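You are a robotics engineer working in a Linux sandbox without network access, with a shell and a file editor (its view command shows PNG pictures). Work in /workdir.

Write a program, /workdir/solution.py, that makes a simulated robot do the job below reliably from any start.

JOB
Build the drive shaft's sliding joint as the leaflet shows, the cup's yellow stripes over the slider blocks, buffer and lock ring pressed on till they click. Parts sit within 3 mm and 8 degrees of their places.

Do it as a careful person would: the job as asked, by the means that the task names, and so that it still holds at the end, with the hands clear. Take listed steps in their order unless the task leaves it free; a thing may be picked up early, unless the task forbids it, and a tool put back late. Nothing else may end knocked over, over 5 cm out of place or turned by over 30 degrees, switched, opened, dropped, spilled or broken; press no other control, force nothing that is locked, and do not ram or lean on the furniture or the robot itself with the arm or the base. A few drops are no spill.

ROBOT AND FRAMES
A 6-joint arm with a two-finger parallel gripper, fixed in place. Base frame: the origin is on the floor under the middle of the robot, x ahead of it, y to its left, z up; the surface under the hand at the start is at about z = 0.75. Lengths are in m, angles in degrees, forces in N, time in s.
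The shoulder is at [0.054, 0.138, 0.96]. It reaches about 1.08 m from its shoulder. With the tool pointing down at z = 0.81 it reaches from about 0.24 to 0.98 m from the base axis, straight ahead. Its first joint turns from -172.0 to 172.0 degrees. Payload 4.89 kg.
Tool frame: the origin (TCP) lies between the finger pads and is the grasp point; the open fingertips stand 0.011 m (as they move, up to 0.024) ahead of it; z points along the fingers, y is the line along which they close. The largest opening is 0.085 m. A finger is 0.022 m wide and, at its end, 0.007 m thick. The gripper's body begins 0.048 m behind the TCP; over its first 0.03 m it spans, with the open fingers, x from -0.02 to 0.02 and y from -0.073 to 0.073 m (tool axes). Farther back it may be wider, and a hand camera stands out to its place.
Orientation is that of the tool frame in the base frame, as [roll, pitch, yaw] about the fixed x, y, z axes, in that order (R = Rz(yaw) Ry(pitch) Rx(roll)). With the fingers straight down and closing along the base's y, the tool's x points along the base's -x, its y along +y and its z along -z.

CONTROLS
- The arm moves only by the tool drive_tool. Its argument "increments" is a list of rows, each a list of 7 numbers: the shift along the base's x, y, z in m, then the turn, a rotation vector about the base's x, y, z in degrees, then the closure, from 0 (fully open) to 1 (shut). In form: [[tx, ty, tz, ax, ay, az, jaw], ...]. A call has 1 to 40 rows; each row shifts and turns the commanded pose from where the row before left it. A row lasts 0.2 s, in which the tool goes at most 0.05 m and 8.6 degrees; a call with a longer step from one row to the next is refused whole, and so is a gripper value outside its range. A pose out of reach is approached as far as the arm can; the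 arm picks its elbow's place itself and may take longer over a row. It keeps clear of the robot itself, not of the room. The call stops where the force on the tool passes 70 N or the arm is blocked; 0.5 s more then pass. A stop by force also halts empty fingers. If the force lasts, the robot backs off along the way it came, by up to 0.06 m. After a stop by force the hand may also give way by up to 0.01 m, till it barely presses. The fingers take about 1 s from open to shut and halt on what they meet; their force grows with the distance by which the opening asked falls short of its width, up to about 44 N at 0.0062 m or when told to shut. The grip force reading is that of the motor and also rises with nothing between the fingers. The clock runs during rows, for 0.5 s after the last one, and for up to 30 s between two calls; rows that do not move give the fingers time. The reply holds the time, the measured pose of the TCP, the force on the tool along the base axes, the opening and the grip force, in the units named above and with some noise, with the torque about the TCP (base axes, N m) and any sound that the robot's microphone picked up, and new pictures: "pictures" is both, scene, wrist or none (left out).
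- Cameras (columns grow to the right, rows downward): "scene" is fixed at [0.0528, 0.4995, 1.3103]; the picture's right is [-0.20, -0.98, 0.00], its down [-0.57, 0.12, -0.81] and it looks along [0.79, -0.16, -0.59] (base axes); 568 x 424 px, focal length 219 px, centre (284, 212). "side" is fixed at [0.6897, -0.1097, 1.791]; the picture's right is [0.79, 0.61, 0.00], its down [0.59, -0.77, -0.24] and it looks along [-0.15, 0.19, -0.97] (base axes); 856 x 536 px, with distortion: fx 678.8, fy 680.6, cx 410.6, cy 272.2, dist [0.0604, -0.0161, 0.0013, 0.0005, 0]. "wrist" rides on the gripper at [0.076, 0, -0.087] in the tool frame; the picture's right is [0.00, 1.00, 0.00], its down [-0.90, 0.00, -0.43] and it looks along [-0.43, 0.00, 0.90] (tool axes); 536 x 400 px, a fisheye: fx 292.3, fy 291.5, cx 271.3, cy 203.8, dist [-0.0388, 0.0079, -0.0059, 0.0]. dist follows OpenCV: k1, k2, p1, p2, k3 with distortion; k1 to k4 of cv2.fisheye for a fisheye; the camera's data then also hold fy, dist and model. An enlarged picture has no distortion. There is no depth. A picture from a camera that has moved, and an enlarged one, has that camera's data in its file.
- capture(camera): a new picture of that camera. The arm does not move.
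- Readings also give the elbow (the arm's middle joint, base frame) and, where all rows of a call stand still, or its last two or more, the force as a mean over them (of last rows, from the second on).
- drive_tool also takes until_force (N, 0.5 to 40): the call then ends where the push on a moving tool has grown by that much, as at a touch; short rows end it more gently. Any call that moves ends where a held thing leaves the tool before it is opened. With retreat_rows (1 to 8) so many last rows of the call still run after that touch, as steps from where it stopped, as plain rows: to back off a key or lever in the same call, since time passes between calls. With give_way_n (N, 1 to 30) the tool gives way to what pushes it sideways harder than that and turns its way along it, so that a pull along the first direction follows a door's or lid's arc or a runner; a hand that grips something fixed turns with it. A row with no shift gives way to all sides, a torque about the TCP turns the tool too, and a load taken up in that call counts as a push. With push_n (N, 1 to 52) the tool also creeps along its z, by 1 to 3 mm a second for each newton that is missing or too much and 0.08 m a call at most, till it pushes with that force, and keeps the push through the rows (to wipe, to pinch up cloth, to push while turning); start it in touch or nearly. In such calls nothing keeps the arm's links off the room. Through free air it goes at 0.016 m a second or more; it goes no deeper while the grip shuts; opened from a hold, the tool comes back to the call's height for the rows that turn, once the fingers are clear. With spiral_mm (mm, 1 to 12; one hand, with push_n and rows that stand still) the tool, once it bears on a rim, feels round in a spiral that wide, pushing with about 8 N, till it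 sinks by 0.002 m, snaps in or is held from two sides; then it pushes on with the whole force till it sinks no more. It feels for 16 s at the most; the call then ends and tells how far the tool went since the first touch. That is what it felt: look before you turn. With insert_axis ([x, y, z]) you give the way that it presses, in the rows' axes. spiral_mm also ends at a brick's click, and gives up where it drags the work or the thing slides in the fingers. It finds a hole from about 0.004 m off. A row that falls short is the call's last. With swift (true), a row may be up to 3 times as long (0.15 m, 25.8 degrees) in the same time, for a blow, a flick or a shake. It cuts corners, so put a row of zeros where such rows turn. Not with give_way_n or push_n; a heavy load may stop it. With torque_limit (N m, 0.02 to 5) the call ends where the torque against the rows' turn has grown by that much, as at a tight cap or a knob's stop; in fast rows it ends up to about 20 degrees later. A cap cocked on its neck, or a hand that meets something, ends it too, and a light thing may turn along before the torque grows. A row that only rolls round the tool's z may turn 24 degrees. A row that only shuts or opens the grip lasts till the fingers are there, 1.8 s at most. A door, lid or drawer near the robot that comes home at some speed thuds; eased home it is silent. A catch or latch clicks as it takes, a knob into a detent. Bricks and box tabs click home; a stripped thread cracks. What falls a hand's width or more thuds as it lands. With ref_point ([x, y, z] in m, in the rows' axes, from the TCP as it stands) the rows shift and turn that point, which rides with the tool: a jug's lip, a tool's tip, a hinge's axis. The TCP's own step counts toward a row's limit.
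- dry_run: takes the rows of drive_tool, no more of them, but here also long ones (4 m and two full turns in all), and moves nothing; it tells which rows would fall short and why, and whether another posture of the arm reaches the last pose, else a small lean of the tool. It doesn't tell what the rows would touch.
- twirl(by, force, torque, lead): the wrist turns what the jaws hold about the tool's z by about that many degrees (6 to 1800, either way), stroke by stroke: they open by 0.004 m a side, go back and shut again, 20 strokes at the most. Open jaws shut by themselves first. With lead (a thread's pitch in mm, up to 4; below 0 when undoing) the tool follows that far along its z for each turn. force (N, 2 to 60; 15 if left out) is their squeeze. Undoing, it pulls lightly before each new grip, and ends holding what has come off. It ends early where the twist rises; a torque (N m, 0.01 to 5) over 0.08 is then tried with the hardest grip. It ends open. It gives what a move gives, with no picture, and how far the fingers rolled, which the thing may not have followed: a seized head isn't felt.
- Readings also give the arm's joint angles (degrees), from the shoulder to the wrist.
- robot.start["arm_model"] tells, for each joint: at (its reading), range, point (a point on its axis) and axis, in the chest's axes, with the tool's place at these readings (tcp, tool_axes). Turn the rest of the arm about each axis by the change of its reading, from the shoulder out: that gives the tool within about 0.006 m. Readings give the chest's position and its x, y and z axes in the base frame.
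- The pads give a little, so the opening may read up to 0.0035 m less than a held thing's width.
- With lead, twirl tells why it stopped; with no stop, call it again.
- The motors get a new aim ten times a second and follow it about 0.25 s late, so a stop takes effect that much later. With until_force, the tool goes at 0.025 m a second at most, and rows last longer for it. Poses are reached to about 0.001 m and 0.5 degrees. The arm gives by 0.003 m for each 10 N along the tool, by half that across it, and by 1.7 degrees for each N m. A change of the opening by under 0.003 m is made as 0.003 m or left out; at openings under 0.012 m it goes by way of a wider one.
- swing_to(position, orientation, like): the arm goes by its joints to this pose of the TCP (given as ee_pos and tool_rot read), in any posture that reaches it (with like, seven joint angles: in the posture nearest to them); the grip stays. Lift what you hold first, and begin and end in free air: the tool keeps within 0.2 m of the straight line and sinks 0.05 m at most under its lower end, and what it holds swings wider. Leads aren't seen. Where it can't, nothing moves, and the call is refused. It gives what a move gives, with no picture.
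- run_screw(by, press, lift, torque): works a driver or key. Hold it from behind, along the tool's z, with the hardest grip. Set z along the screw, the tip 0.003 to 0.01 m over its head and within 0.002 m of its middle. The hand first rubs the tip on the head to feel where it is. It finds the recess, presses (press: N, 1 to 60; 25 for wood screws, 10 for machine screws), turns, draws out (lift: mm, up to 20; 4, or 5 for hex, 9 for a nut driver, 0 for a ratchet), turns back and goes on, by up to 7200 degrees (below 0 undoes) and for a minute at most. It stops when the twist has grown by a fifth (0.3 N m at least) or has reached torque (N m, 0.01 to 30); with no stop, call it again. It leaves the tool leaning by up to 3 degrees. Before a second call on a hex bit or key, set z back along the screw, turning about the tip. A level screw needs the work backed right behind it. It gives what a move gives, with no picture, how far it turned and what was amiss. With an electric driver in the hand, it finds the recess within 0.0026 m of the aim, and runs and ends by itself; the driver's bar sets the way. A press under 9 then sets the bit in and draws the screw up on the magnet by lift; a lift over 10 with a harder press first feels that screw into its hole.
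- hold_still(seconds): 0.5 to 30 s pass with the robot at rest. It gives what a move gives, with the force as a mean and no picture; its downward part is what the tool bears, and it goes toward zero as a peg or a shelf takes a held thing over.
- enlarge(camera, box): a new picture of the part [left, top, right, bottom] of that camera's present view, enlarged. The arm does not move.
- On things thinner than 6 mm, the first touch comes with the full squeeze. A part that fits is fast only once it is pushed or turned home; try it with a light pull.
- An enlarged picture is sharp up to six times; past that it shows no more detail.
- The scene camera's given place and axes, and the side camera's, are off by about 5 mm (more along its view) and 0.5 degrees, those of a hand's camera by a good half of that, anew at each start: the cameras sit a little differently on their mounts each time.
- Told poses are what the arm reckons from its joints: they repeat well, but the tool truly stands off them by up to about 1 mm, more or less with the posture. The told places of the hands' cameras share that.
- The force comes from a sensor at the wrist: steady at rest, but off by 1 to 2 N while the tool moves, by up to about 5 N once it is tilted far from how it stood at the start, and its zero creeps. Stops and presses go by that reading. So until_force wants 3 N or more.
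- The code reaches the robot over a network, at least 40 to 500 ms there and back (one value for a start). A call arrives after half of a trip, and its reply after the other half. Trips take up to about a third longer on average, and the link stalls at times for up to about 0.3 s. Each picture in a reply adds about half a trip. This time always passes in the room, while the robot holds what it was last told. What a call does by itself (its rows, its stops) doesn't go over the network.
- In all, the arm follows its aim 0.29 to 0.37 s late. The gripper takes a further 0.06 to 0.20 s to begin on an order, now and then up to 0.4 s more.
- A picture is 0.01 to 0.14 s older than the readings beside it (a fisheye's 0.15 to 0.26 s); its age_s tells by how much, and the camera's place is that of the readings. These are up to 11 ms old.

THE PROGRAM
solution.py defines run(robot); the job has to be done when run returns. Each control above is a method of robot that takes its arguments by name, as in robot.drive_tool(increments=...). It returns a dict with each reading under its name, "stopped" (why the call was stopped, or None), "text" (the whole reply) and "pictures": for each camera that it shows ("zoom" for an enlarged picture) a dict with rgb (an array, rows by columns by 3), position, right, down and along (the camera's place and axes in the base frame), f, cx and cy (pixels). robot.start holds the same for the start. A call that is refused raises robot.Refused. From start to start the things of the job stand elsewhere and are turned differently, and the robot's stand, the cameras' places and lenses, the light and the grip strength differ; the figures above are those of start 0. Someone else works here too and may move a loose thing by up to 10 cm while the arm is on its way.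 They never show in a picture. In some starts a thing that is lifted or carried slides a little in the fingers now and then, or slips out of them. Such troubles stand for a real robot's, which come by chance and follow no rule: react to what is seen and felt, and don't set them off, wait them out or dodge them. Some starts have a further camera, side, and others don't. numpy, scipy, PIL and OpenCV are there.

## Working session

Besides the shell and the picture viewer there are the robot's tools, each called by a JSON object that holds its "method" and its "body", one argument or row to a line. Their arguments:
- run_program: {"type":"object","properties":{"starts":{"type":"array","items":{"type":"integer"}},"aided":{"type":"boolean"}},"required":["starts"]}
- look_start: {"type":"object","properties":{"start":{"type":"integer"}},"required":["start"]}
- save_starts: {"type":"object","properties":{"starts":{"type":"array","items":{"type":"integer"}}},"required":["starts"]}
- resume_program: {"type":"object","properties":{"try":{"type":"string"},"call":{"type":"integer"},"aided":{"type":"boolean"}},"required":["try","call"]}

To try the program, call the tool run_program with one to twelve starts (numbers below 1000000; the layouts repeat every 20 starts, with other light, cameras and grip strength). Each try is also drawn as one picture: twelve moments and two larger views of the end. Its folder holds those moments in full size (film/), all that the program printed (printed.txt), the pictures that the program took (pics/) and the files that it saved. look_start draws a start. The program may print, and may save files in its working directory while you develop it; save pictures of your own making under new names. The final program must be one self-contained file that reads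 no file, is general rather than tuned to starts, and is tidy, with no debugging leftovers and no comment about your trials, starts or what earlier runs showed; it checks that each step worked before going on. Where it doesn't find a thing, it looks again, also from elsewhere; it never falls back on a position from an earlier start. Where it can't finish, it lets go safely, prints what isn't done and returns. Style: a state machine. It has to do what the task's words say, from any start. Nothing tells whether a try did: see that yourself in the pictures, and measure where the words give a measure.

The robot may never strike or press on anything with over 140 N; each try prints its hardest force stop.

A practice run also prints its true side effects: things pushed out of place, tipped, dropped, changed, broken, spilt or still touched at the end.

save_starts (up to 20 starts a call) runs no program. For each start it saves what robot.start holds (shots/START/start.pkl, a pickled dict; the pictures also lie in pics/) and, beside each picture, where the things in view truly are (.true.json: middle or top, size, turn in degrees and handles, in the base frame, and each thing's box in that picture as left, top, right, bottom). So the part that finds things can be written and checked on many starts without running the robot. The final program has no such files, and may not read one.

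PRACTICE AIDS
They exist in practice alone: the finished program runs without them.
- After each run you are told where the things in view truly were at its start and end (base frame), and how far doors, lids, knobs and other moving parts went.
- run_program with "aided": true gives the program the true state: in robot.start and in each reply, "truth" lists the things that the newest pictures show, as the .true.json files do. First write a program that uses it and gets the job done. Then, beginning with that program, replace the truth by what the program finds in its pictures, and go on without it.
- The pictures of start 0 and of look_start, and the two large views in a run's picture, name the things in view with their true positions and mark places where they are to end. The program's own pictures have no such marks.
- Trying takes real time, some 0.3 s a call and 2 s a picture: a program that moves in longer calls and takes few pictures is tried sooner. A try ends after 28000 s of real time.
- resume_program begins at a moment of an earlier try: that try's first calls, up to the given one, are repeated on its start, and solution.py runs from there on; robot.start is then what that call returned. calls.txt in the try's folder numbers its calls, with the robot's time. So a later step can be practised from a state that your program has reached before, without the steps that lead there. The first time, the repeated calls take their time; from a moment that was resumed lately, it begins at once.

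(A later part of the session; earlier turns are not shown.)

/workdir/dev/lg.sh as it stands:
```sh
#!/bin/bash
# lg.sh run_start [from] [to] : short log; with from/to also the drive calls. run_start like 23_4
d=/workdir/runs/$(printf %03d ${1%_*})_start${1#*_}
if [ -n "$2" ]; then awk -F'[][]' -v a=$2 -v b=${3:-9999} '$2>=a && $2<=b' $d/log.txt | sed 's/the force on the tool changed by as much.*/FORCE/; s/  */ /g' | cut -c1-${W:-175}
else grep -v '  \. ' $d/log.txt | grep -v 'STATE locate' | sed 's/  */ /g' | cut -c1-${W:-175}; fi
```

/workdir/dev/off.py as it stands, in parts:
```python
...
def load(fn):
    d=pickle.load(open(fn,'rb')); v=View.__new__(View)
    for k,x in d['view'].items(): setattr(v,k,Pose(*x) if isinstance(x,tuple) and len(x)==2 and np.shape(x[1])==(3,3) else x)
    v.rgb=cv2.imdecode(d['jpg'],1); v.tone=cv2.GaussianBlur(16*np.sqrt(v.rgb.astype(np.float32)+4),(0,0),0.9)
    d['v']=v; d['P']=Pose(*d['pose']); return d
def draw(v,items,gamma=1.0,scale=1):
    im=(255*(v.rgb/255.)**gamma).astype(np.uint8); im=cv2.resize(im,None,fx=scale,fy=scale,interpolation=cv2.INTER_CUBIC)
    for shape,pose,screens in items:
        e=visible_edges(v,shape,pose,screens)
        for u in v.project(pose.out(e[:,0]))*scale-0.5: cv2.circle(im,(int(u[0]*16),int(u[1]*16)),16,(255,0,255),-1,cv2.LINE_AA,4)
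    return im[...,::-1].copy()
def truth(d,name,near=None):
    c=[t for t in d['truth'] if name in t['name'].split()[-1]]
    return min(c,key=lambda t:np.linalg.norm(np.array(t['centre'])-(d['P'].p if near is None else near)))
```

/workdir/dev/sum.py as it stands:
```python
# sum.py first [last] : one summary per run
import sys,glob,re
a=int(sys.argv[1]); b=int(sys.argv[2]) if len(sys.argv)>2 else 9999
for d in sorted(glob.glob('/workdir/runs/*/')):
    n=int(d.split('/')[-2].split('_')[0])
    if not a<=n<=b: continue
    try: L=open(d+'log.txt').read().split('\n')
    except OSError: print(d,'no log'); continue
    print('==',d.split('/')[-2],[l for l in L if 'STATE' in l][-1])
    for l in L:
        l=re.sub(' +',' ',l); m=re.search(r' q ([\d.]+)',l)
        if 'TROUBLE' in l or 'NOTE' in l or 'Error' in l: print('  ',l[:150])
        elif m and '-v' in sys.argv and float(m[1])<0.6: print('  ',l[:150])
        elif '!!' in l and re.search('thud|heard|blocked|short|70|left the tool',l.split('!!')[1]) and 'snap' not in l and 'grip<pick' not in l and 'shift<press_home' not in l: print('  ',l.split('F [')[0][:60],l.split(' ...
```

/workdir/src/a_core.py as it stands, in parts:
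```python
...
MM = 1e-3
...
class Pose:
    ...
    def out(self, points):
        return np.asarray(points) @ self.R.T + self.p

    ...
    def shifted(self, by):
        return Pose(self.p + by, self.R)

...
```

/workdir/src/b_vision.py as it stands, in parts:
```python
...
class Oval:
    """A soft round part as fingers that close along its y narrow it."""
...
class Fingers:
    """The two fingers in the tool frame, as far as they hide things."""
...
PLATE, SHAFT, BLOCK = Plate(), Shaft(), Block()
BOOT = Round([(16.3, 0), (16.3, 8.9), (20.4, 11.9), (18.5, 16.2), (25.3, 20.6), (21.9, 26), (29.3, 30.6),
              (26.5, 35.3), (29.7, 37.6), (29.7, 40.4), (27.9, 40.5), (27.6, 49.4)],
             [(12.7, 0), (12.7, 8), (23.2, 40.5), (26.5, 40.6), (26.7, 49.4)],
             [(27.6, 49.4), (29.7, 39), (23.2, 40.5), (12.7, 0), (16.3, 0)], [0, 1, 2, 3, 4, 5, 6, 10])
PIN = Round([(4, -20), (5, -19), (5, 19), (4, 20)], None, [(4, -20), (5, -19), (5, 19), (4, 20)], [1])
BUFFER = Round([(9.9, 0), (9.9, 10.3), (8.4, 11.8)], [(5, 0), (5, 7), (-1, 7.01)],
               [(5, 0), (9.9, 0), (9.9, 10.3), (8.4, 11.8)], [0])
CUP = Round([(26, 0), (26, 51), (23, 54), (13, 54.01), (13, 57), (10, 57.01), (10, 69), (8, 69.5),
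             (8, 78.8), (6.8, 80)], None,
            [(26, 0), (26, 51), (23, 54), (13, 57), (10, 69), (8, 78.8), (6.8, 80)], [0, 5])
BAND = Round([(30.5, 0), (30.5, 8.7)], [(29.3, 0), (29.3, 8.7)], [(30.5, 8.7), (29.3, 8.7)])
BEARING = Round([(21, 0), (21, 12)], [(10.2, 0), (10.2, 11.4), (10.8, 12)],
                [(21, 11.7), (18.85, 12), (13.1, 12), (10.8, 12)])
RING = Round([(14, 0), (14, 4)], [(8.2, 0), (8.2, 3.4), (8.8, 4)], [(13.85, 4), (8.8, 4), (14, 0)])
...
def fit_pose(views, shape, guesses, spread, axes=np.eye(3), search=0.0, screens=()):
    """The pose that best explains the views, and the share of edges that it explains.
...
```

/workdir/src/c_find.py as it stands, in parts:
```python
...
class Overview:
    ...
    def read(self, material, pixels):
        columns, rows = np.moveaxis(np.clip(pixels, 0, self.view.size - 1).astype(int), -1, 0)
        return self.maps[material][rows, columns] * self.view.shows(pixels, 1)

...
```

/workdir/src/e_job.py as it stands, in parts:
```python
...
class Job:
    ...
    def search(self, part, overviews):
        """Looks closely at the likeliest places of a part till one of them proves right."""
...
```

```bash
cd /workdir && cat dev/y4.py; cat dev/sub.py dev/slides.py; python3 dev/sum.py 25 25 | head -80
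```

```text
def setup(robot,F,yaw):
    j,_=resumed(robot); arm=j.arm
    arm.reach_margin=lambda pose:1
    j.fixture=Pose(np.array(F)*MM,turn(EZ*yaw*DEG)); j.axis=j.fixture.p; j.bench=Bench(j.fixture,j.parts)
    j.todo=j.parts[5:]; arm.jaw=1-42/85
    j.held=arm.pose.inverse()@Pose(arm.pose.p-EZ*51.8*MM)
    return j,arm
def blocks(j):
    j.arm.robot.capture(camera='wrist')
    log('T',[(t['name'].split()[-1][:2],np.round(j.fixture.into(t['centre'])*1000).astype(int).tolist(),t['yaw'],t['tilt']) for t in _T[0] if np.linalg.norm(j.fixture.into(t['centre'])[:2])<.04 and 'boot' not in t['name'] and 'buf' not in t['name']],'tq',np.array(j.arm.reply['torque'])*1000)

def run(robot):
    j,arm=setup(robot,[580.1,79.8,750.3],-0.08); j.eye.mount=np.array([0,-0.5,4.4,3,-1.2,1.8])*MM
    j.held=arm.pose.inverse()@Pose(arm.pose.p-EZ*51.8*MM,turn(EZ*89*DEG))
    j.measure_held(fresh=True)
    X,Y=j.fixture.R[:,0],j.fixture.R[:,1]
    def tool(height,twist,aside=0.0,tilt=0.0):
        cup=Pose(j.axis+E+EZ*height+X*aside,turn(EZ*j.yaw(90+twist)))
        return cup.turned(Y*tilt*DEG,cup.p+X*9*MM)@j.held.inverse()
    E=np.zeros(3)
    def foot(): return j.fixture.into(j.carried().p)*1000
    def fine(goal):
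        for _ in range(8):
            e=goal.out(j.held.p)-j.carried().p
            log('   fine',e*1000)
            if np.abs(e[:2]).max()<0.2*MM and abs(e[2])<0.6*MM: break
            whole=np.round(e/MM)*MM; rest=(e-whole)*[1,1,0]
            lever=j.carried().p-arm.pose.p
            t=np.round(np.cross(lever,rest)/np.dot(lever,lever)/(0.5*DEG))*0.5*DEG
            arm.drive([arm.aim.shifted(whole).turned(t)],settle=3)
    for k,dx in enumerate([0,0.4,-0.4,0.7,-0.7]):
        log('== dx',dx)
        arm.place(tool(137*MM,1.5),j.held.p)
        j.lower(j.held.p,129.6*MM,3); log('foot',foot()); U=j.unloaded
        if k<2:
            arm.shift(X*2*MM,step=2*MM); a=foot(); fa=arm.force-U
            arm.shift(-X*4*MM,step=2*MM); b=foot(); fb=arm.force-U
            arm.shift(X*2*MM,step=2*MM); log('touch',a,fa,b,fb)
            if k==0: c=(a[0]+b[0])/2
        fine(tool(129.6*MM,1.5,(c+dx)*MM)); log('foot',foot(),'yaw %.2f'%(heading(j.carried().R[:,0])/DEG))
        arm.shift(-EZ*3*MM,step=1*MM); log('foot',foot())
        h=j.lower(j.held.p,115*MM,4,U); log('h',h*1000); blocks(j)
        if k==0:
            for d in (X,Y):
                arm.shift(d*2*MM,step=2*MM); a=foot(); fa=arm.force-U
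                arm.shift(-d*4*MM,step=2*MM); b=foot(); fb=arm.force-U
                arm.shift(d*2*MM,step=2*MM); log('deep touch',a,fa,b,fb)
        arm.shift(EZ*30*MM); j.measure_held(); blocks(j)
def sub(f,a,b):
    f='/workdir/src/'+f if '/' not in f else f
    s=open(f).read(); assert s.count(a)==1,(f,a,s.count(a)); open(f,'w').write(s.replace(a,b))
exec(open('/workdir/dev/off.py').read())
import re
a=int(sys.argv[1]); b=int(sys.argv[2]) if len(sys.argv)>2 else 999
for d in sorted(glob.glob('/workdir/runs/*/')):
    if not a<=int(d.split('/')[-2][:3])<=b: continue
    last=None
    for f in sorted(glob.glob(d+'o*.pkl')):
        m=re.search(r'o(\d+)_(\w+)_(\w+)\.pkl',f)
        if m[3] not in('meas','gaug'): last=None; continue
        x=pickle.load(open(f,'rb'))
        if not x['truth']: continue
        c=[t for t in x['truth'] if m[2] in t['name'].split()[-1]]
        if not c: continue
        T=Pose(*x['view']['tool']); t=min(c,key=lambda t:np.linalg.norm(t['centre']-T.p)); p=T.into(t['centre'])*1000
        lean=angle_between(T.R[:,2],-EZ)/DEG
        if last is not None and (np.linalg.norm(p-last[0])>1.7 or abs(abs(t['tilt']-last[1])-abs(lean-last[2]))>2.5): print(d.split('/')[-2],m[1],m[2],np.round(last[0],1),'->',np.round(p,1),'tilt',last[1],t['tilt'],'hand lean %.0f %.0f'%(last[2],lean))
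        last=(p,t['tilt'],lean)
== 025_start10 [575] STATE give_up cup t1116 cpu26
   [294] TROUBLE Setback the cup would not go on
   [368] TROUBLE Setback the cup would not go on
   [436] TROUBLE Setback the cup would not go on
   [508] TROUBLE Setback the cup would not go on
   [575] TROUBLE Setback the cup would not go on
== 025_start11 [602] STATE give_up cup t1218 cpu30
   [111] . move<pick [-49.7 249.7 77.1] [-180.0, 0.3, -87.9]   stopped in row 5: the held thing left the tool; the commanded pose is now the m
   [111] TROUBLE Setback the arm was stopped: stopped in row 5: the held thing left the tool; the commanded pose is now the measured one
   [209] TROUBLE Setback the right slider block missed the pin
   [312] . shift<unload<press_home [ -0.9 0.3 169.1] [180.0, 0.  stopped in row 5: the held thing left the tool; the commanded pose is now the m
   [380] TROUBLE Setback the cup would not go on
   [402] . move<pick [-133.6 -148.1 90.4] [180.0, 0.1, 142.3]   stopped in row 6: the held thing left the tool; the commanded pose is now the m
   [402] TROUBLE Setback the arm was stopped: stopped in row 6: the held thing left the tool; the commanded pose is now the measured one
   [464] TROUBLE Setback the cup would not go on
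   [528] TROUBLE Setback the cup would not go on
   [602] TROUBLE Setback the cup would not go on
== 025_start12 [437] STATE give_up cup t770 cpu25
   [294] TROUBLE Setback the cup would not go on
   [316] . move<travel<seat_part [ 7.4 143. 202.9] [-179.9, 0.0  stopped in row 4: the held thing left the tool; the commanded pose is now the m
   [316] TROUBLE Setback the arm was stopped: stopped in row 4: the held thing left the tool; the commanded pose is now the measured one
   [334] TROUBLE Setback no stripe shows on the cup
   [417] TROUBLE Setback the cup would not go on
   [437] . move<travel<seat_part [ 21.9 133.9 204. ] [-180.0, -  stopped in row 4: the held thing left the tool; the commanded pose is now the m
   [437] TROUBLE Setback the arm was stopped: stopped in row 4: the held thing left the tool; the commanded pose is now the measured one
== 025_start7 [602] STATE give_up cup t1154 cpu27
   [311] TROUBLE Setback the cup would not go on
   [388] TROUBLE Setback the cup would not go on
   [453] TROUBLE Setback the cup would not go on
   [526] TROUBLE Setback the cup would not go on
   [602] TROUBLE Setback the cup would not go on
== 025_start8 [636] STATE give_up cup t1127 cpu44
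   [351] TROUBLE Setback the cup would not go on
   [425] TROUBLE Setback the cup would not go on
   [494] TROUBLE Setback the cup would not go on
   [563] TROUBLE Setback the cup would not go on
   [636] TROUBLE Setback the cup would not go on
== 025_start9 [501] STATE give_up cross pin t1190 cpu119
   [116] . move<travel<insert_pin [-46.4 240.3 200.5] [-179.9,   heard: thud | stopped in row 7: the held thing left the tool; the commanded pos
   [116] TROUBLE Setback the arm was stopped: stopped in row 7: the held thing left the tool; the commanded pose is now the measured one
   [118] . shift<back_off<recover [-46.6 240. 240.7] [-179.9, 0  heard: thud
   [213] . move<travel<search<locate [ -36. -579.3 238.4] [-179  stops so far: 1, the hardest at 70 N | stopped in row 5: the force on the tool 
   [213] TROUBLE Setback the arm was stopped: stopped in row 5: the force on the tool passed its limit at 70 N (the readings are from after the stop); th
   [214] . shift<back_off<recover [ -36. -577.8 276.1] [179.6,   stops so far: 1, the hardest at 70 N
   [215] . move<travel<sits<recover [-41.2 0.1 205.3] [-180.0,   stops so far: 1, the hardest at 70 N
   [217] . move<travel<overlook<look_around [-72.9 275.8 332.5]  stops so far: 1, the hardest at 70 N
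   [219] . move<travel<search<look_around [-15.8 427.5 236.9] [  stops so far: 1, the hardest at 70 N
   [221] . move<travel<search<look_around [ 10.6 515.3 236.6] [  stops so far: 1, the hardest at 70 N
   [223] . move<travel<search<look_around [ 0.1 430.3 236.8] [1  stops so far: 1, the hardest at 70 N
   [225] . move<travel<search<look_around [-30.8 428.4 236.8] [  stops so far: 1, the hardest at 70 N
   [227] . move<travel<overlook<survey [-162.7 -319.4 333.3] [1  stops so far: 1, the hardest at 70 N
   [229] . move<travel<overlook<survey [-163. 0.5 332.9] [-180.  stops so far: 1, the hardest at 70 N
   [231] . move<travel<overlook<survey [-163. 321.2 333.3] [179  stops so far: 1, the hardest at 70 N
   [233] . move<travel<overlook<survey [ 17. 320.8 332.9] [179.  stops so far: 1, the hardest at 70 N
   [235] . move<travel<overlook<survey [ 17. 0.7 333.7] [-180.0  stops so far: 1, the hardest at 70 N
   [237] . move<travel<overlook<survey [ 17. -319.6 333.3] [-18  stops so far: 1, the hardest at 70 N
   [239] . move<travel<overlook<survey [ 196.6 -319.2 332.7] [-  stops so far: 1, the hardest at 70 N
   [241] . move<travel<overlook<survey [197.3 0.8 333.3] [-180.  stops so far: 1, the hardest at 70 N
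   [243] . move<travel<overlook<survey [197. 320.9 333.3] [179.  stops so far: 1, the hardest at 70 N
   [245] . move<travel<search<locate [ 91.9 14.9 237.1] [-180.0  stops so far: 1, the hardest at 70 N
   [247] . move<travel<search<locate [-17.3 428.1 236.8] [-179.  stops so far: 1, the hardest at 70 N
   [249] . move<travel<search<locate [104.3 187.9 237.1] [179.8  stops so far: 1, the hardest at 70 N
   [251] . move<travel<search<locate [-127.3 -127.4 237.4] [180  stops so far: 1, the hardest at 70 N
   [253] . move<travel<search<locate [110.9 144.6 237.2] [180.0  stops so far: 1, the hardest at 70 N
   [255] . move<travel<overlook<survey [-223.3 -198.1 332.5] [-  stops so far: 1, the hardest at 70 N
   [257] . move<travel<overlook<survey [-223.4 119.7 333.9] [-1  stops so far: 1, the hardest at 70 N
   [259] . move<travel<overlook<survey [-223.1 439.7 333.5] [-1  stops so far: 1, the hardest at 70 N
   [261] . move<travel<overlook<survey [-43.2 199.1 333.5] [-18  stops so far: 1, the hardest at 70 N
   [263] . move<travel<overlook<survey [ -43.1 -120.2 334.1] [-  stops so far: 1, the hardest at 70 N
   [265] . move<travel<overlook<survey [ -43.2 -440.5 334. ] [-  stops so far: 1, the hardest at 70 N
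   [267] . move<travel<overlook<survey [ 136.4 -200.5 333.9] [-  stops so far: 1, the hardest at 70 N
   [269] . move<travel<overlook<survey [137. 119.8 333.9] [-180  stops so far: 1, the hardest at 70 N
   [271] . move<travel<overlook<survey [137.1 439.3 333.9] [-18  stops so far: 1, the hardest at 70 N
   [273] . move<travel<search<locate [ 15.8 -574.1 238.1] [-178  stops so far: 1, the hardest at 70 N
   [275] TROUBLE Setback the arm was stopped: stopped in row 5: the force on the tool passed its limit at 83 N (the readings are from after the stop); th
   [373] TROUBLE Setback the arm was stopped: stopped in row 5: the force on the tool passed its limit at 91 N (the readings are from after the stop); th
   [501] TROUBLE Setback the arm was stopped: stopped in row 37: the force on the tool passed its limit at 77 N (the readings are from after the stop); t
```

```bash
cd /workdir && ls runs | tail -30; ls runs/024_start7 | head -60; ls runs/025_start10/ | tr '\n' ' ' | cut -c1-2500
```

```text
015_start0
016_start0
017_start0
018_start0
019_start0
020_start0
021_start0
022_start0
023_start1
023_start2
023_start3
023_start4
024_start1
024_start4
024_start5
024_start6
024_start7
024_start8
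025_start10
025_start11
025_start12
025_start7
025_start8
025_start9
026_start12
027_start12
028_start12
029_start10
030_start10
031_start10
calls.txt
film
film.png
log.txt
map.png
o001_plate_find.jpg
o001_plate_find.pkl
o002_boot_exam.jpg
o002_boot_exam.pkl
o003_pin_exam.jpg
o003_pin_exam.pkl
o004_pin_exam.jpg
o004_pin_exam.pkl
o005_block_exam.jpg
o005_block_exam.pkl
o006_block_exam.jpg
o006_block_exam.pkl
o007_buffer_exam.jpg
o007_buffer_exam.pkl
o008_cup_exam.jpg
o008_cup_exam.pkl
o009_band_exam.jpg
o009_band_exam.pkl
o010_bearing_exam.jpg
o010_bearing_exam.pkl
o011_ring_exam.jpg
o011_ring_exam.pkl
o012_ring_exam.jpg
o012_ring_exam.pkl
o013_boot_exam.jpg
o013_boot_exam.pkl
o014_boot_exam.jpg
o014_boot_exam.pkl
o015_boot_exam.jpg
o015_boot_exam.pkl
o016_boot_meas.jpg
o016_boot_meas.pkl
o017_boot_meas.jpg
o017_boot_meas.pkl
o018_boot_sits.jpg
o018_boot_sits.pkl
o019_boot_exam.jpg
o019_boot_exam.pkl
o020_boot_exam.jpg
o020_boot_exam.pkl
o021_boot_exam.jpg
o021_boot_exam.pkl
o022_boot_exam.jpg
o022_boot_exam.pkl
o023_boot_exam.jpg
o023_boot_exam.pkl
o024_boot_exam.jpg
o024_boot_exam.pkl
o025_boot_exam.jpg
o025_boot_exam.pkl
o026_boot_exam.jpg
o026_boot_exam.pkl
o027_boot_exam.jpg
o027_boot_exam.pkl
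o028_boot_exam.jpg
calls.txt film film.png log.txt map.png o001_plate_find.jpg o001_plate_find.pkl o002_boot_exam.jpg o002_boot_exam.pkl o003_pin_exam.jpg o003_pin_exam.pkl o004_block_exam.jpg o004_block_exam.pkl o005_block_exam.jpg o005_block_exam.pkl o006_buffer_exam.jpg o006_buffer_exam.pkl o007_cup_exam.jpg o007_cup_exam.pkl o008_band_exam.jpg o008_band_exam.pkl o009_bearing_exam.jpg o009_bearing_exam.pkl o010_ring_exam.jpg o010_ring_exam.pkl o011_ring_exam.jpg o011_ring_exam.pkl o012_boot_exam.jpg o012_boot_exam.pkl o013_boot_exam.jpg o013_boot_exam.pkl o014_boot_exam.jpg o014_boot_exam.pkl o015_boot_meas.jpg o015_boot_meas.pkl o016_boot_meas.jpg o016_boot_meas.pkl o017_boot_sits.jpg o017_boot_sits.pkl o018_pin_exam.jpg o018_pin_exam.pkl o019_pin_exam.jpg o019_pin_exam.pkl o020_pin_exam.jpg o020_pin_exam.pkl o021_pin_meas.jpg o021_pin_meas.pkl o022_pin_meas.jpg o022_pin_meas.pkl o023_pin_sits.jpg o023_pin_sits.pkl o024_block_exam.jpg o024_block_exam.pkl o025_block_exam.jpg o025_block_exam.pkl o026_block_exam.jpg o026_block_exam.pkl o027_block_meas.jpg o027_block_meas.pkl o028_block_meas.jpg o028_block_meas.pkl o029_block_meas.jpg o029_block_meas.pkl o030_block_sits.jpg o030_block_sits.pkl o031_pin_sits.jpg o031_pin_sits.pkl o032_block_exam.jpg o032_block_exam.pkl o033_block_exam.jpg o033_block_exam.pkl o034_block_exam.jpg o034_block_exam.pkl o035_block_meas.jpg o035_block_meas.pkl o036_block_meas.jpg o036_block_meas.pkl o037_block_meas.jpg o037_block_meas.pkl o038_block_sits.jpg o038_block_sits.pkl o039_pin_sits.jpg o039_pin_sits.pkl o040_buffer_exam.jpg o040_buffer_exam.pkl o041_buffer_exam.jpg o041_buffer_exam.pkl o042_buffer_exam.jpg o042_buffer_exam.pkl o043_buffer_meas.jpg o043_buffer_meas.pkl o044_buffer_meas.jpg o044_buffer_meas.pkl o045_buffer_sits.jpg o045_buffer_sits.pkl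 o046_cup_exam.jpg o046_cup_exam.pkl o047_cup_exam.jpg o047_cup_exam.pkl o048_cup_exam.jpg o048_cup_exam.pkl o049_cup_meas.jpg o049_cup_meas.pkl o050_cup_meas.jpg o050_cup_meas.pkl o051_cup_meas.jpg o051_cup_meas.pkl o052_cup_meas.jpg o052_cup_meas.pkl o053_cup_meas.jpg o053_cup_meas.pkl o054_cup_meas.jpg o054_cup_meas.pkl o055_cup_meas.jpg o055_cup_meas.pkl o056_cup_meas.jpg o056_cup_meas.pkl o057_cup_meas.jpg o057_cup_meas.pkl o058_cup_meas.jpg o058_cup_meas.pkl o059_cup_meas.jpg o059_cup_meas.pkl o060_cup_exam.jpg o060_cup_exam.pkl o061_cup_exam.jpg o061_cup_exam.pkl o062_cup_exam.jpg o062_cup_exam.pkl o063_cup_meas.jpg o063_cup_meas.pkl o064_cup_meas.jpg o064_cup_meas.pkl o065_cup_meas.jpg 
```

```bash
cd /workdir && dev/lg.sh 25_10 | head -90; python3 dev/slides.py 23 | head -40
```

```text
[0] STATE find_fixture boot t0 cpu0
[5] fit o001_plate_find q 0.93 p [579.8 80.1 755.4] moved [-0.2 0.1 5.4] rot [-0. -0. -0.] 
[5] STATE calibrate boot t6 cpu2
[32] F [580.1 79.8 750.3] -0.08 mount [ 0. -0.5 4.4 3. -1.2 1.8]
[32] STATE take_stock boot t51 cpu3
[52] fit o002_boot_exam q 0.68 p [691.9 128.2 774.9] moved [ 1.6 -5.5 -0. ] rot [ 0. -0. 0.] err [-0.1, -0.8, -0.1] yaw -174 tilt 0
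[54] fit o003_pin_exam q 0.56 p [530. 354.6 765.3] moved [-1.1 0.6 10. ] rot [-0. 0. 94.2] err [-1.0, -0.4, 0.3] yaw -90 tilt 9
[56] fit o004_block_exam q 0.98 p [592.7 357.6 758.7] moved [-0.3 1.5 -0.1] rot [ 0. 0. 74.6] err [0.7, -0.4, 0.7] yaw 74 tilt 0
[58] fit o005_block_exam q 0.98 p [650.4 201. 758.7] moved [-0.6 -1. -0.1] rot [ -0. 0. 141.4] err [0.4, -1.0, 0.7] yaw -38 tilt 0
[60] fit o006_buffer_exam q 0.96 p [675.3 -57.4 756.4] moved [ 1.6 -1.6 0.2] rot [ 0. -0. -0.] err [-0.7, -0.4, 0.4] yaw 165 tilt 0
[62] fit o007_cup_exam q 0.89 p [604.4 -63.8 790.2] moved [ 2.7 -0.1 -0.1] rot [-0. 0. 0.] err [-0.6, -0.8, 0.2] yaw 9 tilt 0
[64] fit o008_band_exam q 0.95 p [697.2 442.9 754.3] moved [-1.4 -0.3 -0.4] rot [-0. 0. 0.] err [0.2, -0.1, 0.3] yaw 111 tilt 0
[66] fit o009_bearing_exam q 0.98 p [547.7 237.7 756. ] moved [ 0.1 -0.5 -0.3] rot [-0. 0. 0.] err [0.7, -0.3, -0.0] yaw 57 tilt 0
[68] fit o010_ring_exam q 0.17 p [700. 605.5 752.2] moved [-4.6 -1.6 -0. ] rot [ 0. -0. 0.] err [153.0, 367.5, -3.8] yaw 57 tilt 0
[70] fit o011_ring_exam q 0.95 p [ 634.9 -200.5 764.3] moved [ 1.1 1.7 12. ] rot [-0. -0. -0.] err [-0.1, -0.5, 0.3] yaw -90 tilt 0
[70] STATE pick boot t141 cpu13
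[72] fit o012_boot_exam q 0.64 p [692.6 128.4 774.9] moved [0.7 0.1 0. ] rot [ 0. -0. -0.] err [0.6, -0.6, -0.1] yaw -174 tilt 0
[74] fit o013_boot_exam q 0.65 p [692.4 128.3 774.8] moved [-0.2 -0.1 -0.1] rot [ 0. -0. -0.] err [0.4, -0.7, -0.2] yaw -174 tilt 0
[76] fit o014_boot_exam q 0.58 p [692.1 128.3 775. ] moved [-0.5 -0.1 0. ] rot [ 0. -0. -0.] err [0.1, -0.7, -0.0] yaw -174 tilt 0
[78] fit o015_boot_meas q 0.59 p [692.1 128.4 774.9] moved [ 0.5 -0. 0. ] rot [-0. 0. -0.] err [0.1, -0.6, -0.1] yaw -175 tilt 0
[79] STATE seat_part boot t157 cpu14
[81] fit o016_boot_meas q 0.59 p [580.2 80.3 926.6] moved [-0.1 -0.1 0. ] rot [-0. 0. -0.] err [0.2, -0.7, 0.6] yaw -155 tilt 0
[92] STATE check boot t189 cpu14
[94] fit o017_boot_sits q 0.68 p [579.9 79.7 830.4] moved [-0.6 0.1 -0.1] rot [0.6 0.6 0. ] err [-0.1, -0.3, 0.4] yaw -155 tilt 0
[94] TRUTH [('boot', [0, 0, 80], -155.0, 0)]
[94] STATE pick cross pin t192 cpu14
[96] fit o018_pin_exam q 0.71 p [530.6 354.8 765.2] moved [ 0.6 0.2 -0. ] rot [-0. -0. -2.3] err [-0.4, -0.2, 0.2] yaw -90 tilt 9
[99] fit o019_pin_exam q 0.94 p [531.4 354.9 765.1] moved [ 0.9 0.1 -0.1] rot [ 0. 0. -2.] err [0.4, -0.1, 0.1] yaw -90 tilt 9
[101] fit o020_pin_exam q 0.94 p [531.3 354.9 765.2] moved [ 0.7 0.1 -0.1] rot [-0. -0. -2.] err [0.3, -0.1, 0.2] yaw -90 tilt 9
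[103] fit o021_pin_meas q 0.96 p [531. 355. 765.2] moved [-0.2 -0.2 0. ] rot [0. 0. 0.1] err [1.0, 0.0, 0.2] yaw -88 tilt 8
[104] STATE insert_pin cross pin t211 cpu15
[106] fit o022_pin_meas q 0.78 p [580.2 118.3 870.7] moved [-0. -0.2 0. ] rot [ 0. -0. 0.1] err [0.2, -0.7, 0.7] yaw 90 tilt 8
[114] STATE check cross pin t235 cpu15
[116] fit o023_pin_sits q 0.81 p [579.9 81.4 871. ] moved [-0.3 1.6 0.1] rot [0.1 0. 0.1] err [-0.1, -0.6, -0.0] yaw 90 tilt 9
[116] TRUTH [('boot', [0, 0, 80], -155.0, 0), ('pin', [0, 2, 121], 90.0, 9)]
[116] STATE pick left slider block t240 cpu15
[118] fit o024_block_exam q 0.90 p [592.9 357.8 758.7] moved [ 0.2 0.3 -0. ] rot [-0. -0. 0.6] err [0.9, -0.2, 0.7] yaw 74 tilt 0
[121] fit o025_block_exam q 0.89 p [592.8 357.6 758.9] moved [-0.1 -0.2 0.2] rot [-0. -0. -1.] err [0.8, -0.4, 0.9] yaw 74 tilt 0
[123] fit o026_block_exam q 0.86 p [593.1 357.7 758.8] moved [ 0.2 -0.1 0.1] rot [ 0. -0. -1.4] err [1.1, -0.3, 0.8] yaw 74 tilt 0
[125] fit o027_block_meas q 0.74 p [593. 357.8 758.7] moved [-0.1 0.2 0. ] rot [-0. 0. 0.] err [-0.0, -0.2, 0.7] yaw 74 tilt 0
[126] STATE hang_block left slider block t258 cpu15
[128] fit o028_block_meas q 0.62 p [580.8 81.4 905.3] moved [-0.1 -0.1 0. ] rot [-0. 0.1 0. ] err [-0.2, -0.6, 0.3] yaw -91 tilt 0
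[132] fit o029_block_meas q 0.65 p [580.8 81.7 904.9] moved [-0.2 -0.1 0. ] rot [-0. 0. 0.] err [-0.2, -0.3, -0.1] yaw -91 tilt 0
[146] TRUTH [('boot', [0, 0, 80], -155.0, 0), ('pin', [0, 1, 121], 88.0, 11), ('block', [1, 16, 120], -91.0, 0)]
[146] STATE close_up left slider block t301 cpu16
[154] TRUTH [('boot', [0, 0, 80], -155.0, 0), ('pin', [0, 1, 121], 88.0, 11), ('block', [1, 16, 120], -91.0, 0)]
[154] STATE check left slider block t318 cpu16
[156] fit o030_block_sits q 0.93 p [580.5 95.7 871.2] moved [ 0.3 -0.4 0.3] rot [ 0. -0.7 -1.3] err [-0.5, -0.3, 1.2] yaw -91 tilt 0
[156] fit o031_pin_sits q 0.78 p [579.7 80.2 870.8] moved [-0.4 -1.1 -0.1] rot [-0. 0. 0.1] err [-0.3, -0.8, -0.2] yaw 88 tilt 11
[156] TRUTH [('boot', [0, 0, 80], -155.0, 0), ('pin', [0, 1, 121], 88.0, 11), ('block', [1, 16, 120], -91.0, 0)]
[156] STATE pick right slider block t321 cpu16
[158] fit o032_block_exam q 0.91 p [650.5 201.3 759. ] moved [0.1 0.3 0.2] rot [0. 0. 1.3] err [0.5, -0.7, 1.0] yaw -38 tilt 0
[161] fit o033_block_exam q 0.84 p [650.4 201.5 759. ] moved [-0.1 0.2 0.1] rot [ 0. 0. -0.3] err [0.4, -0.5, 1.0] yaw -38 tilt 0
[163] fit o034_block_exam q 0.86 p [650.6 201.1 758.9] moved [ 0.1 -0.2 -0.1] rot [-0. -0. -0.7] err [0.6, -0.9, 0.9] yaw -38 tilt 0
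[165] fit o035_block_meas q 0.81 p [650.9 201.4 759. ] moved [-0.2 -0.1 0. ] rot [-0. 0. 0.] err [-0.1, -0.6, 1.0] yaw -38 tilt 0
[166] STATE hang_block right slider block t338 cpu17
[168] fit o036_block_meas q 0.74 p [579.3 80.5 905.5] moved [-0. -0. 0.] rot [ 0. 0. -0.] err [0.3, -0.5, 0.5] yaw 90 tilt 0
[172] fit o037_block_meas q 0.74 p [579.3 80.6 904.9] moved [-0.1 -0.1 0. ] rot [-0. 0. 0.] err [0.3, -0.4, -0.1] yaw 90 tilt 0
[185] TRUTH [('boot', [0, 0, 80], -155.0, 0), ('pin', [0, 3, 121], 92.0, 11), ('block', [1, -16, 120], 90.0, 0), ('block', [-1, 18, 120], -86.0, 0)]
[185] STATE close_up right slider block t377 cpu17
[192] TRUTH [('boot', [0, 0, 80], -155.0, 0), ('pin', [0, 0, 121], 91.0, 11), ('block', [0, -16, 120], 90.0, 0), ('block', [0, 16, 120], -90.0, 0)]
[192] STATE check right slider block t392 cpu17
[194] fit o038_block_sits q 0.89 p [580.1 63.7 870.9] moved [0. 0.1 0. ] rot [0.1 0.1 0.3] err [0.1, -0.3, 0.9] yaw 90 tilt 0
[194] fit o039_pin_sits q 0.00 p [580.1 80.2 870.9] moved [0. 0. 0.] rot [0. 0. 0.] err [0.1, 0.2, -0.1] yaw 91 tilt 11
[194] TRUTH [('boot', [0, 0, 80], -155.0, 0), ('pin', [0, 0, 121], 91.0, 11), ('block', [0, -16, 120], 90.0, 0), ('block', [0, 16, 120], -90.0, 0)]
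[194] STATE pick buffer t396 cpu17
[196] fit o040_buffer_exam q 0.96 p [675.5 -57.6 756.7] moved [ 0.2 -0.1 0.3] rot [-0. -0. -0.] err [-0.5, -0.6, 0.7] yaw 165 tilt 0
[199] fit o041_buffer_exam q 0.98 p [675.4 -57.4 756.9] moved [-0.1 0.1 0.2] rot [ 0. -0. -0.] err [-0.6, -0.4, 0.9] yaw 165 tilt 0
[201] fit o042_buffer_exam q 0.94 p [675.4 -57.3 756.7] moved [-0. 0.2 0. ] rot [-0. -0. -0.] err [-0.6, -0.3, 0.7] yaw 165 tilt 0
[203] fit o043_buffer_meas q 0.76 p [675.5 -57.1 756.7] moved [ 0. -0.2 0. ] rot [0. 0. 0.] err [-0.5, -0.1, 0.7] yaw 165 tilt 0
[204] STATE seat_part buffer t413 cpu17
[206] fit o044_buffer_meas q 0.76 p [579.9 80.3 907.7] moved [-0.1 -0.2 -0. ] rot [-0. -0. 0.] err [-0.1, -0.7, 0.7] yaw 174 tilt 0
[220] STATE press_home buffer t441 cpu18
[231] STATE check buffer t462 cpu18
[233] fit o045_buffer_sits q 0.95 p [579.5 79.7 889.7] moved [-0.6 -0.1 0.8] rot [ 0. -0.1 0. ] err [-0.5, -0.3, 0.7] yaw 174 tilt 0
[233] TRUTH [('boot', [0, 0, 80], -155.0, 0), ('pin', [0, 0, 121], 91.0, 11), ('block', [0, -16, 120], 90.0, 0), ('block', [0, 16, 120], -90.0, 0), ('buffer', [0, 0, 139], 174
[233] STATE pick cup t466 cpu18
[235] fit o046_cup_exam q 0.88 p [604.7 -63.5 790.2] moved [ 0.3 0.3 -0.1] rot [ 0. -0. -8.5] err [-0.3, -0.5, 0.2] yaw 9 tilt 0
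[238] fit o047_cup_exam q 0.88 p [604.6 -63.7 790.2] moved [-0.2 -0.1 0. ] rot [ 0. 0. -0.] err [-0.4, -0.7, 0.2] yaw 9 tilt 0
[240] fit o048_cup_exam q 0.91 p [605.1 -63.9 790.2] moved [ 0.3 -0.4 0.1] rot [0. 0. 0.] err [0.1, -0.9, 0.2] yaw 9 tilt 0
[242] fit o049_cup_meas q 0.89 p [605. -64.1 790.2] moved [-0.4 -0.1 0. ] rot [-0. -0. 0.] err [1.0, -1.1, 0.2] yaw 9 tilt 0
[243] STATE seat_part cup t484 cpu18
[245] fit o050_cup_meas q 0.94 p [580. 79.7 947.7] moved [ 0. -0.1 0. ] rot [-0. -0. 0.] err [0.0, -0.3, 0.7] yaw 89 tilt 1
[253] fit o051_cup_meas q 0.70 p [579.9 78.5 947.4] moved [1.2 0. 0. ] rot [-0. -0. -0.] err [-0.1, -0.5, 0.4] yaw 89 tilt 3
[253] fit o052_cup_meas q 0.95 p [580.3 79.4 947.3] moved [-1.2 -0. 0.2] rot [ 0.1 -2. 0. ] err [0.3, 0.4, 0.3] yaw 89 tilt 3
[261] fit o053_cup_meas q 0.62 p [579.5 78. 947.2] moved [1.4 0.1 0. ] rot [-0. -0. -0.] err [-0.5, -1.0, 0.2] yaw 89 tilt 3
[261] fit o054_cup_meas q 0.96 p [579.9 79. 947.2] moved [-1.5 -0. -0.1] rot [ 0.1 -2.6 0. ] err [-0.1, 0.0, 0.2] yaw 89 tilt 3
[269] fit o055_cup_meas q 0.74 p [580.9 81.1 946.8] moved [-0.7 -0.1 -0. ] rot [0. 0. 0.] err [0.9, 0.1, -0.2] yaw 90 tilt 1
[269] fit o056_cup_meas q 0.95 p [580.7 80.6 946.8] moved [ 0.9 -0. 0. ] rot [0. 1.5 0. ] err [0.7, -0.4, -0.2] yaw 90 tilt 1
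[279] fit o057_cup_meas q 0.90 p [579.6 79.4 947.2] moved [0.1 0. 0. ] rot [ 0. -0.1 0. ] err [0.6, -0.6, 0.2] yaw 89 tilt 1
023_start4 037 pin [-25.7  -0.4  19.9] -> [-26.   -0.3  20.1] tilt 9 11 hand lean 1 5
023_start4 064 cup [-0.6 -0.  10.4] -> [-0.9  0.2 10.8] tilt 0 3 hand lean 5 5
024_start1 041 pin [-26.6  -0.   21.1] -> [-27.    0.7  20.7] tilt 11 12 hand lean 0 6
024_start1 077 cup [ 0.4 -0.4 10. ] -> [ 0.6 -0.2 10.3] tilt 0 3 hand lean 0 0
025_start11 025 pin [-25.3  -0.6  22.2] -> [15.1  4.4 71.9] tilt 10 19 hand lean 0 0
025_start11 074 cup [ 0.1  0.2 10.1] -> [-0.2 -0.2 17.6] tilt 1 3 hand lean 2 2
025_start11 081 cup [-0.8 -0.7 10.6] -> [ 0.  -0.2 50.3] tilt 0 0 hand lean 0 0
025_start12 016 boot [ 0.8 -0.5 29.2] -> [ 0.6 -0.7 32. ] tilt 0 0 hand lean 0 0
025_start12 064 cup [ 0.3 -0.2 10.7] -> [ -3.3 -14.7 163.2] tilt 0 0 hand lean 0 0
025_start12 080 cup [-1.2 -0.2 10.3] -> [0.2 0.5 9.6] tilt 0 2 hand lean 0 0
025_start12 093 cup [ 0.5 -0.4 10.7] -> [-23.4 -56.6 178.3] tilt 0 90 hand lean 0 0
025_start7 018 boot [-0.1 -0.9 30.4] -> [-1.1 -0.5 28.8] tilt 0 1 hand lean 0 0
025_start8 049 block [-4.4  1.1 16.6] -> [-6.1  0.3 17.6] tilt 0 0 hand lean 0 0
025_start8 063 cup [ 1.5 -0.4  9.6] -> [0.1 1.  9.7] tilt 0 0 hand lean 0 0
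025_start8 078 cup [-0.7  0.7 10.6] -> [-0.2  0.7 10.5] tilt 0 4 hand lean 1 1
025_start8 086 cup [ 0.4  0.2 11. ] -> [ 0.3  0.4 11.3] tilt 0 3 hand lean 7 7
025_start8 093 cup [-0.1  0.1  9.8] -> [0.1 0.5 9.6] tilt 0 3 hand lean 1 1
025_start9 027 pin [-25.5   0.6  20.7] -> [ 23.7 189.5 195.4] tilt 31 79 hand lean 0 0
030_start10 004 cup [ 0.8  0.3 12. ] -> [ 0.  -0.4 12.2] tilt 0 4 hand lean 1 0
```

View /workdir/runs/025_start10/film.png

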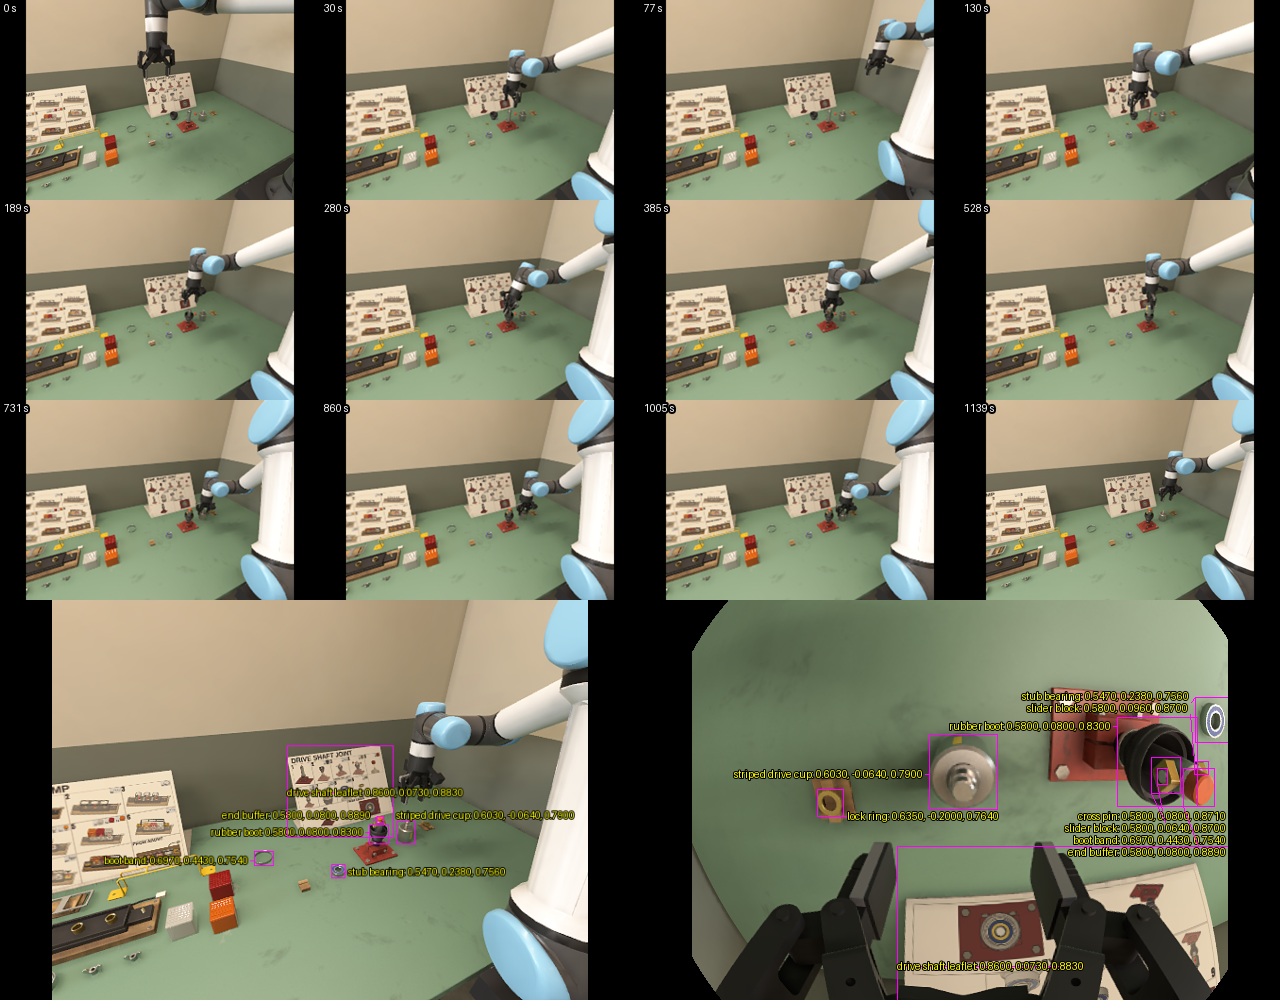

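```bash
cd /workdir && cat > /tmp/t1.py <<'E'
exec(open('/workdir/dev/off.py').read())
import time,re
from collections import defaultdict
res=defaultdict(list)
SH=dict(boot=BOOT,pin=PIN,block=BLOCK,buffer=BUFFER,cup=CUP,band=BAND,bearing=BEARING,ring=RING)
rng=np.random.default_rng(0)
for f in sorted(glob.glob('runs/02[345]_*/o*_exam.pkl')):
    n=re.search(r'o\d+_(\w+)_exam',f)[1]
    d=pickle.load(open(f,'rb'))
    if d['q']<0.45 or not d['truth'] or len(res[n])>40 or rng.random()<.6: continue
    d=load(f); v=d['v']; P=d['P']
    try: t=truth(d,n)
    except ValueError: continue
    if np.linalg.norm(P.out(SH[n].middle)-t['centre'])>.004: continue
    g=P.shifted(np.r_[rng.uniform(-8,8,2)*MM,0])
    t0=time.time()
    p,q=fit_pose([v],SH[n],[g],(3*MM,3*MM,.4*MM,.002,.002,.12),search=12*MM,screens=[(Fingers(d['opening']),v.tool)])
    e=(p.out(SH[n].middle)-t['centre'])*1000
    res[n].append((d['q'],q,np.linalg.norm(e[:2]),time.time()-t0,np.linalg.norm((P.out(SH[n].middle)-t['centre'])[:2])*1000))
for n,r in res.items():
    r=np.array(r); print(n,len(r),'old q',np.percentile(r[:,0],[0,50]),'new q',np.percentile(r[:,1],[0,10,50]),'err',np.percentile(r[:,2],[50,90,100]),'olderr',np.percentile(r[:,4],[50,90,100]),'t %.2f'%r[:,3].mean())
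E
python3 /tmp/t1.py
```

```text
pin 25 old q [0.45 0.85] new q [0.44 0.58 0.9 ] err [0.57 1.63 2.09] olderr [0.64 1.68 2.44] t 0.16
block 41 old q [0.73 0.89] new q [0.71 0.74 0.87] err [0.68 1.09 1.36] olderr [0.68 1.09 1.37] t 0.16
buffer 18 old q [0.86 0.95] new q [0.84 0.9  0.93] err [0.76 1.11 1.37] olderr [0.74 1.13 1.32] t 0.16
cup 41 old q [0.81 0.88] new q [0.77 0.79 0.85] err [0.51 0.83 1.  ] olderr [0.5  0.83 1.  ] t 0.18
band 11 old q [0.8  0.92] new q [0.48 0.77 0.93] err [1.08 1.42 1.45] olderr [0.76 1.2  1.39] t 0.17
bearing 12 old q [0.91 0.96] new q [0.91 0.95 0.96] err [0.52 1.14 1.25] olderr [0.52 1.07 1.19] t 0.18
ring 14 old q [0.85 0.91] new q [0.83 0.83 0.89] err [0.42 0.67 0.76] olderr [0.47 0.65 0.72] t 0.16
boot 22 old q [0.54 0.68] new q [0.38 0.43 0.6 ] err [0.52 0.98 1.78] olderr [0.68 0.91 1.19] t 0.17
```

```bash
cd /workdir && cat > /tmp/t2.py <<'E'
exec(open('/workdir/dev/off.py').read())
ims=[]
fs=sorted(glob.glob('runs/025_start10/o0[01]*_boot_*.pkl'))+sorted(glob.glob('runs/025_start7/o0[01]*_boot_*.pkl'))
for f in fs[:15]:
    d=load(f); v=d['v']; P=d['P']
    sc=[(Fingers(d['opening']),v.tool)]
    sh=Oval(BOOT,min(1,d['opening']/.059)) if 'meas' in f else BOOT
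    p,q=fit_pose([v],sh,[P],(3*MM,3*MM,.4*MM,.002,.002,.12),search=5*MM,screens=sc)
    im=draw(v,[(sh,p,sc)],0.6); im=cv2.resize(im,(320,320)); cv2.putText(im,'%s %.2f/%.2f'%(f[-13:-4],q,d['q']),(5,20),0,.6,(0,255,255),2); ims.append(im)
while len(ims)%5: ims.append(0*ims[0])
cv2.imwrite('/tmp/m.png',np.vstack([np.hstack(ims[k:k+5]) for k in range(0,len(ims),5)]))
E
python3 /tmp/t2.py
```

```text
(no output)
```

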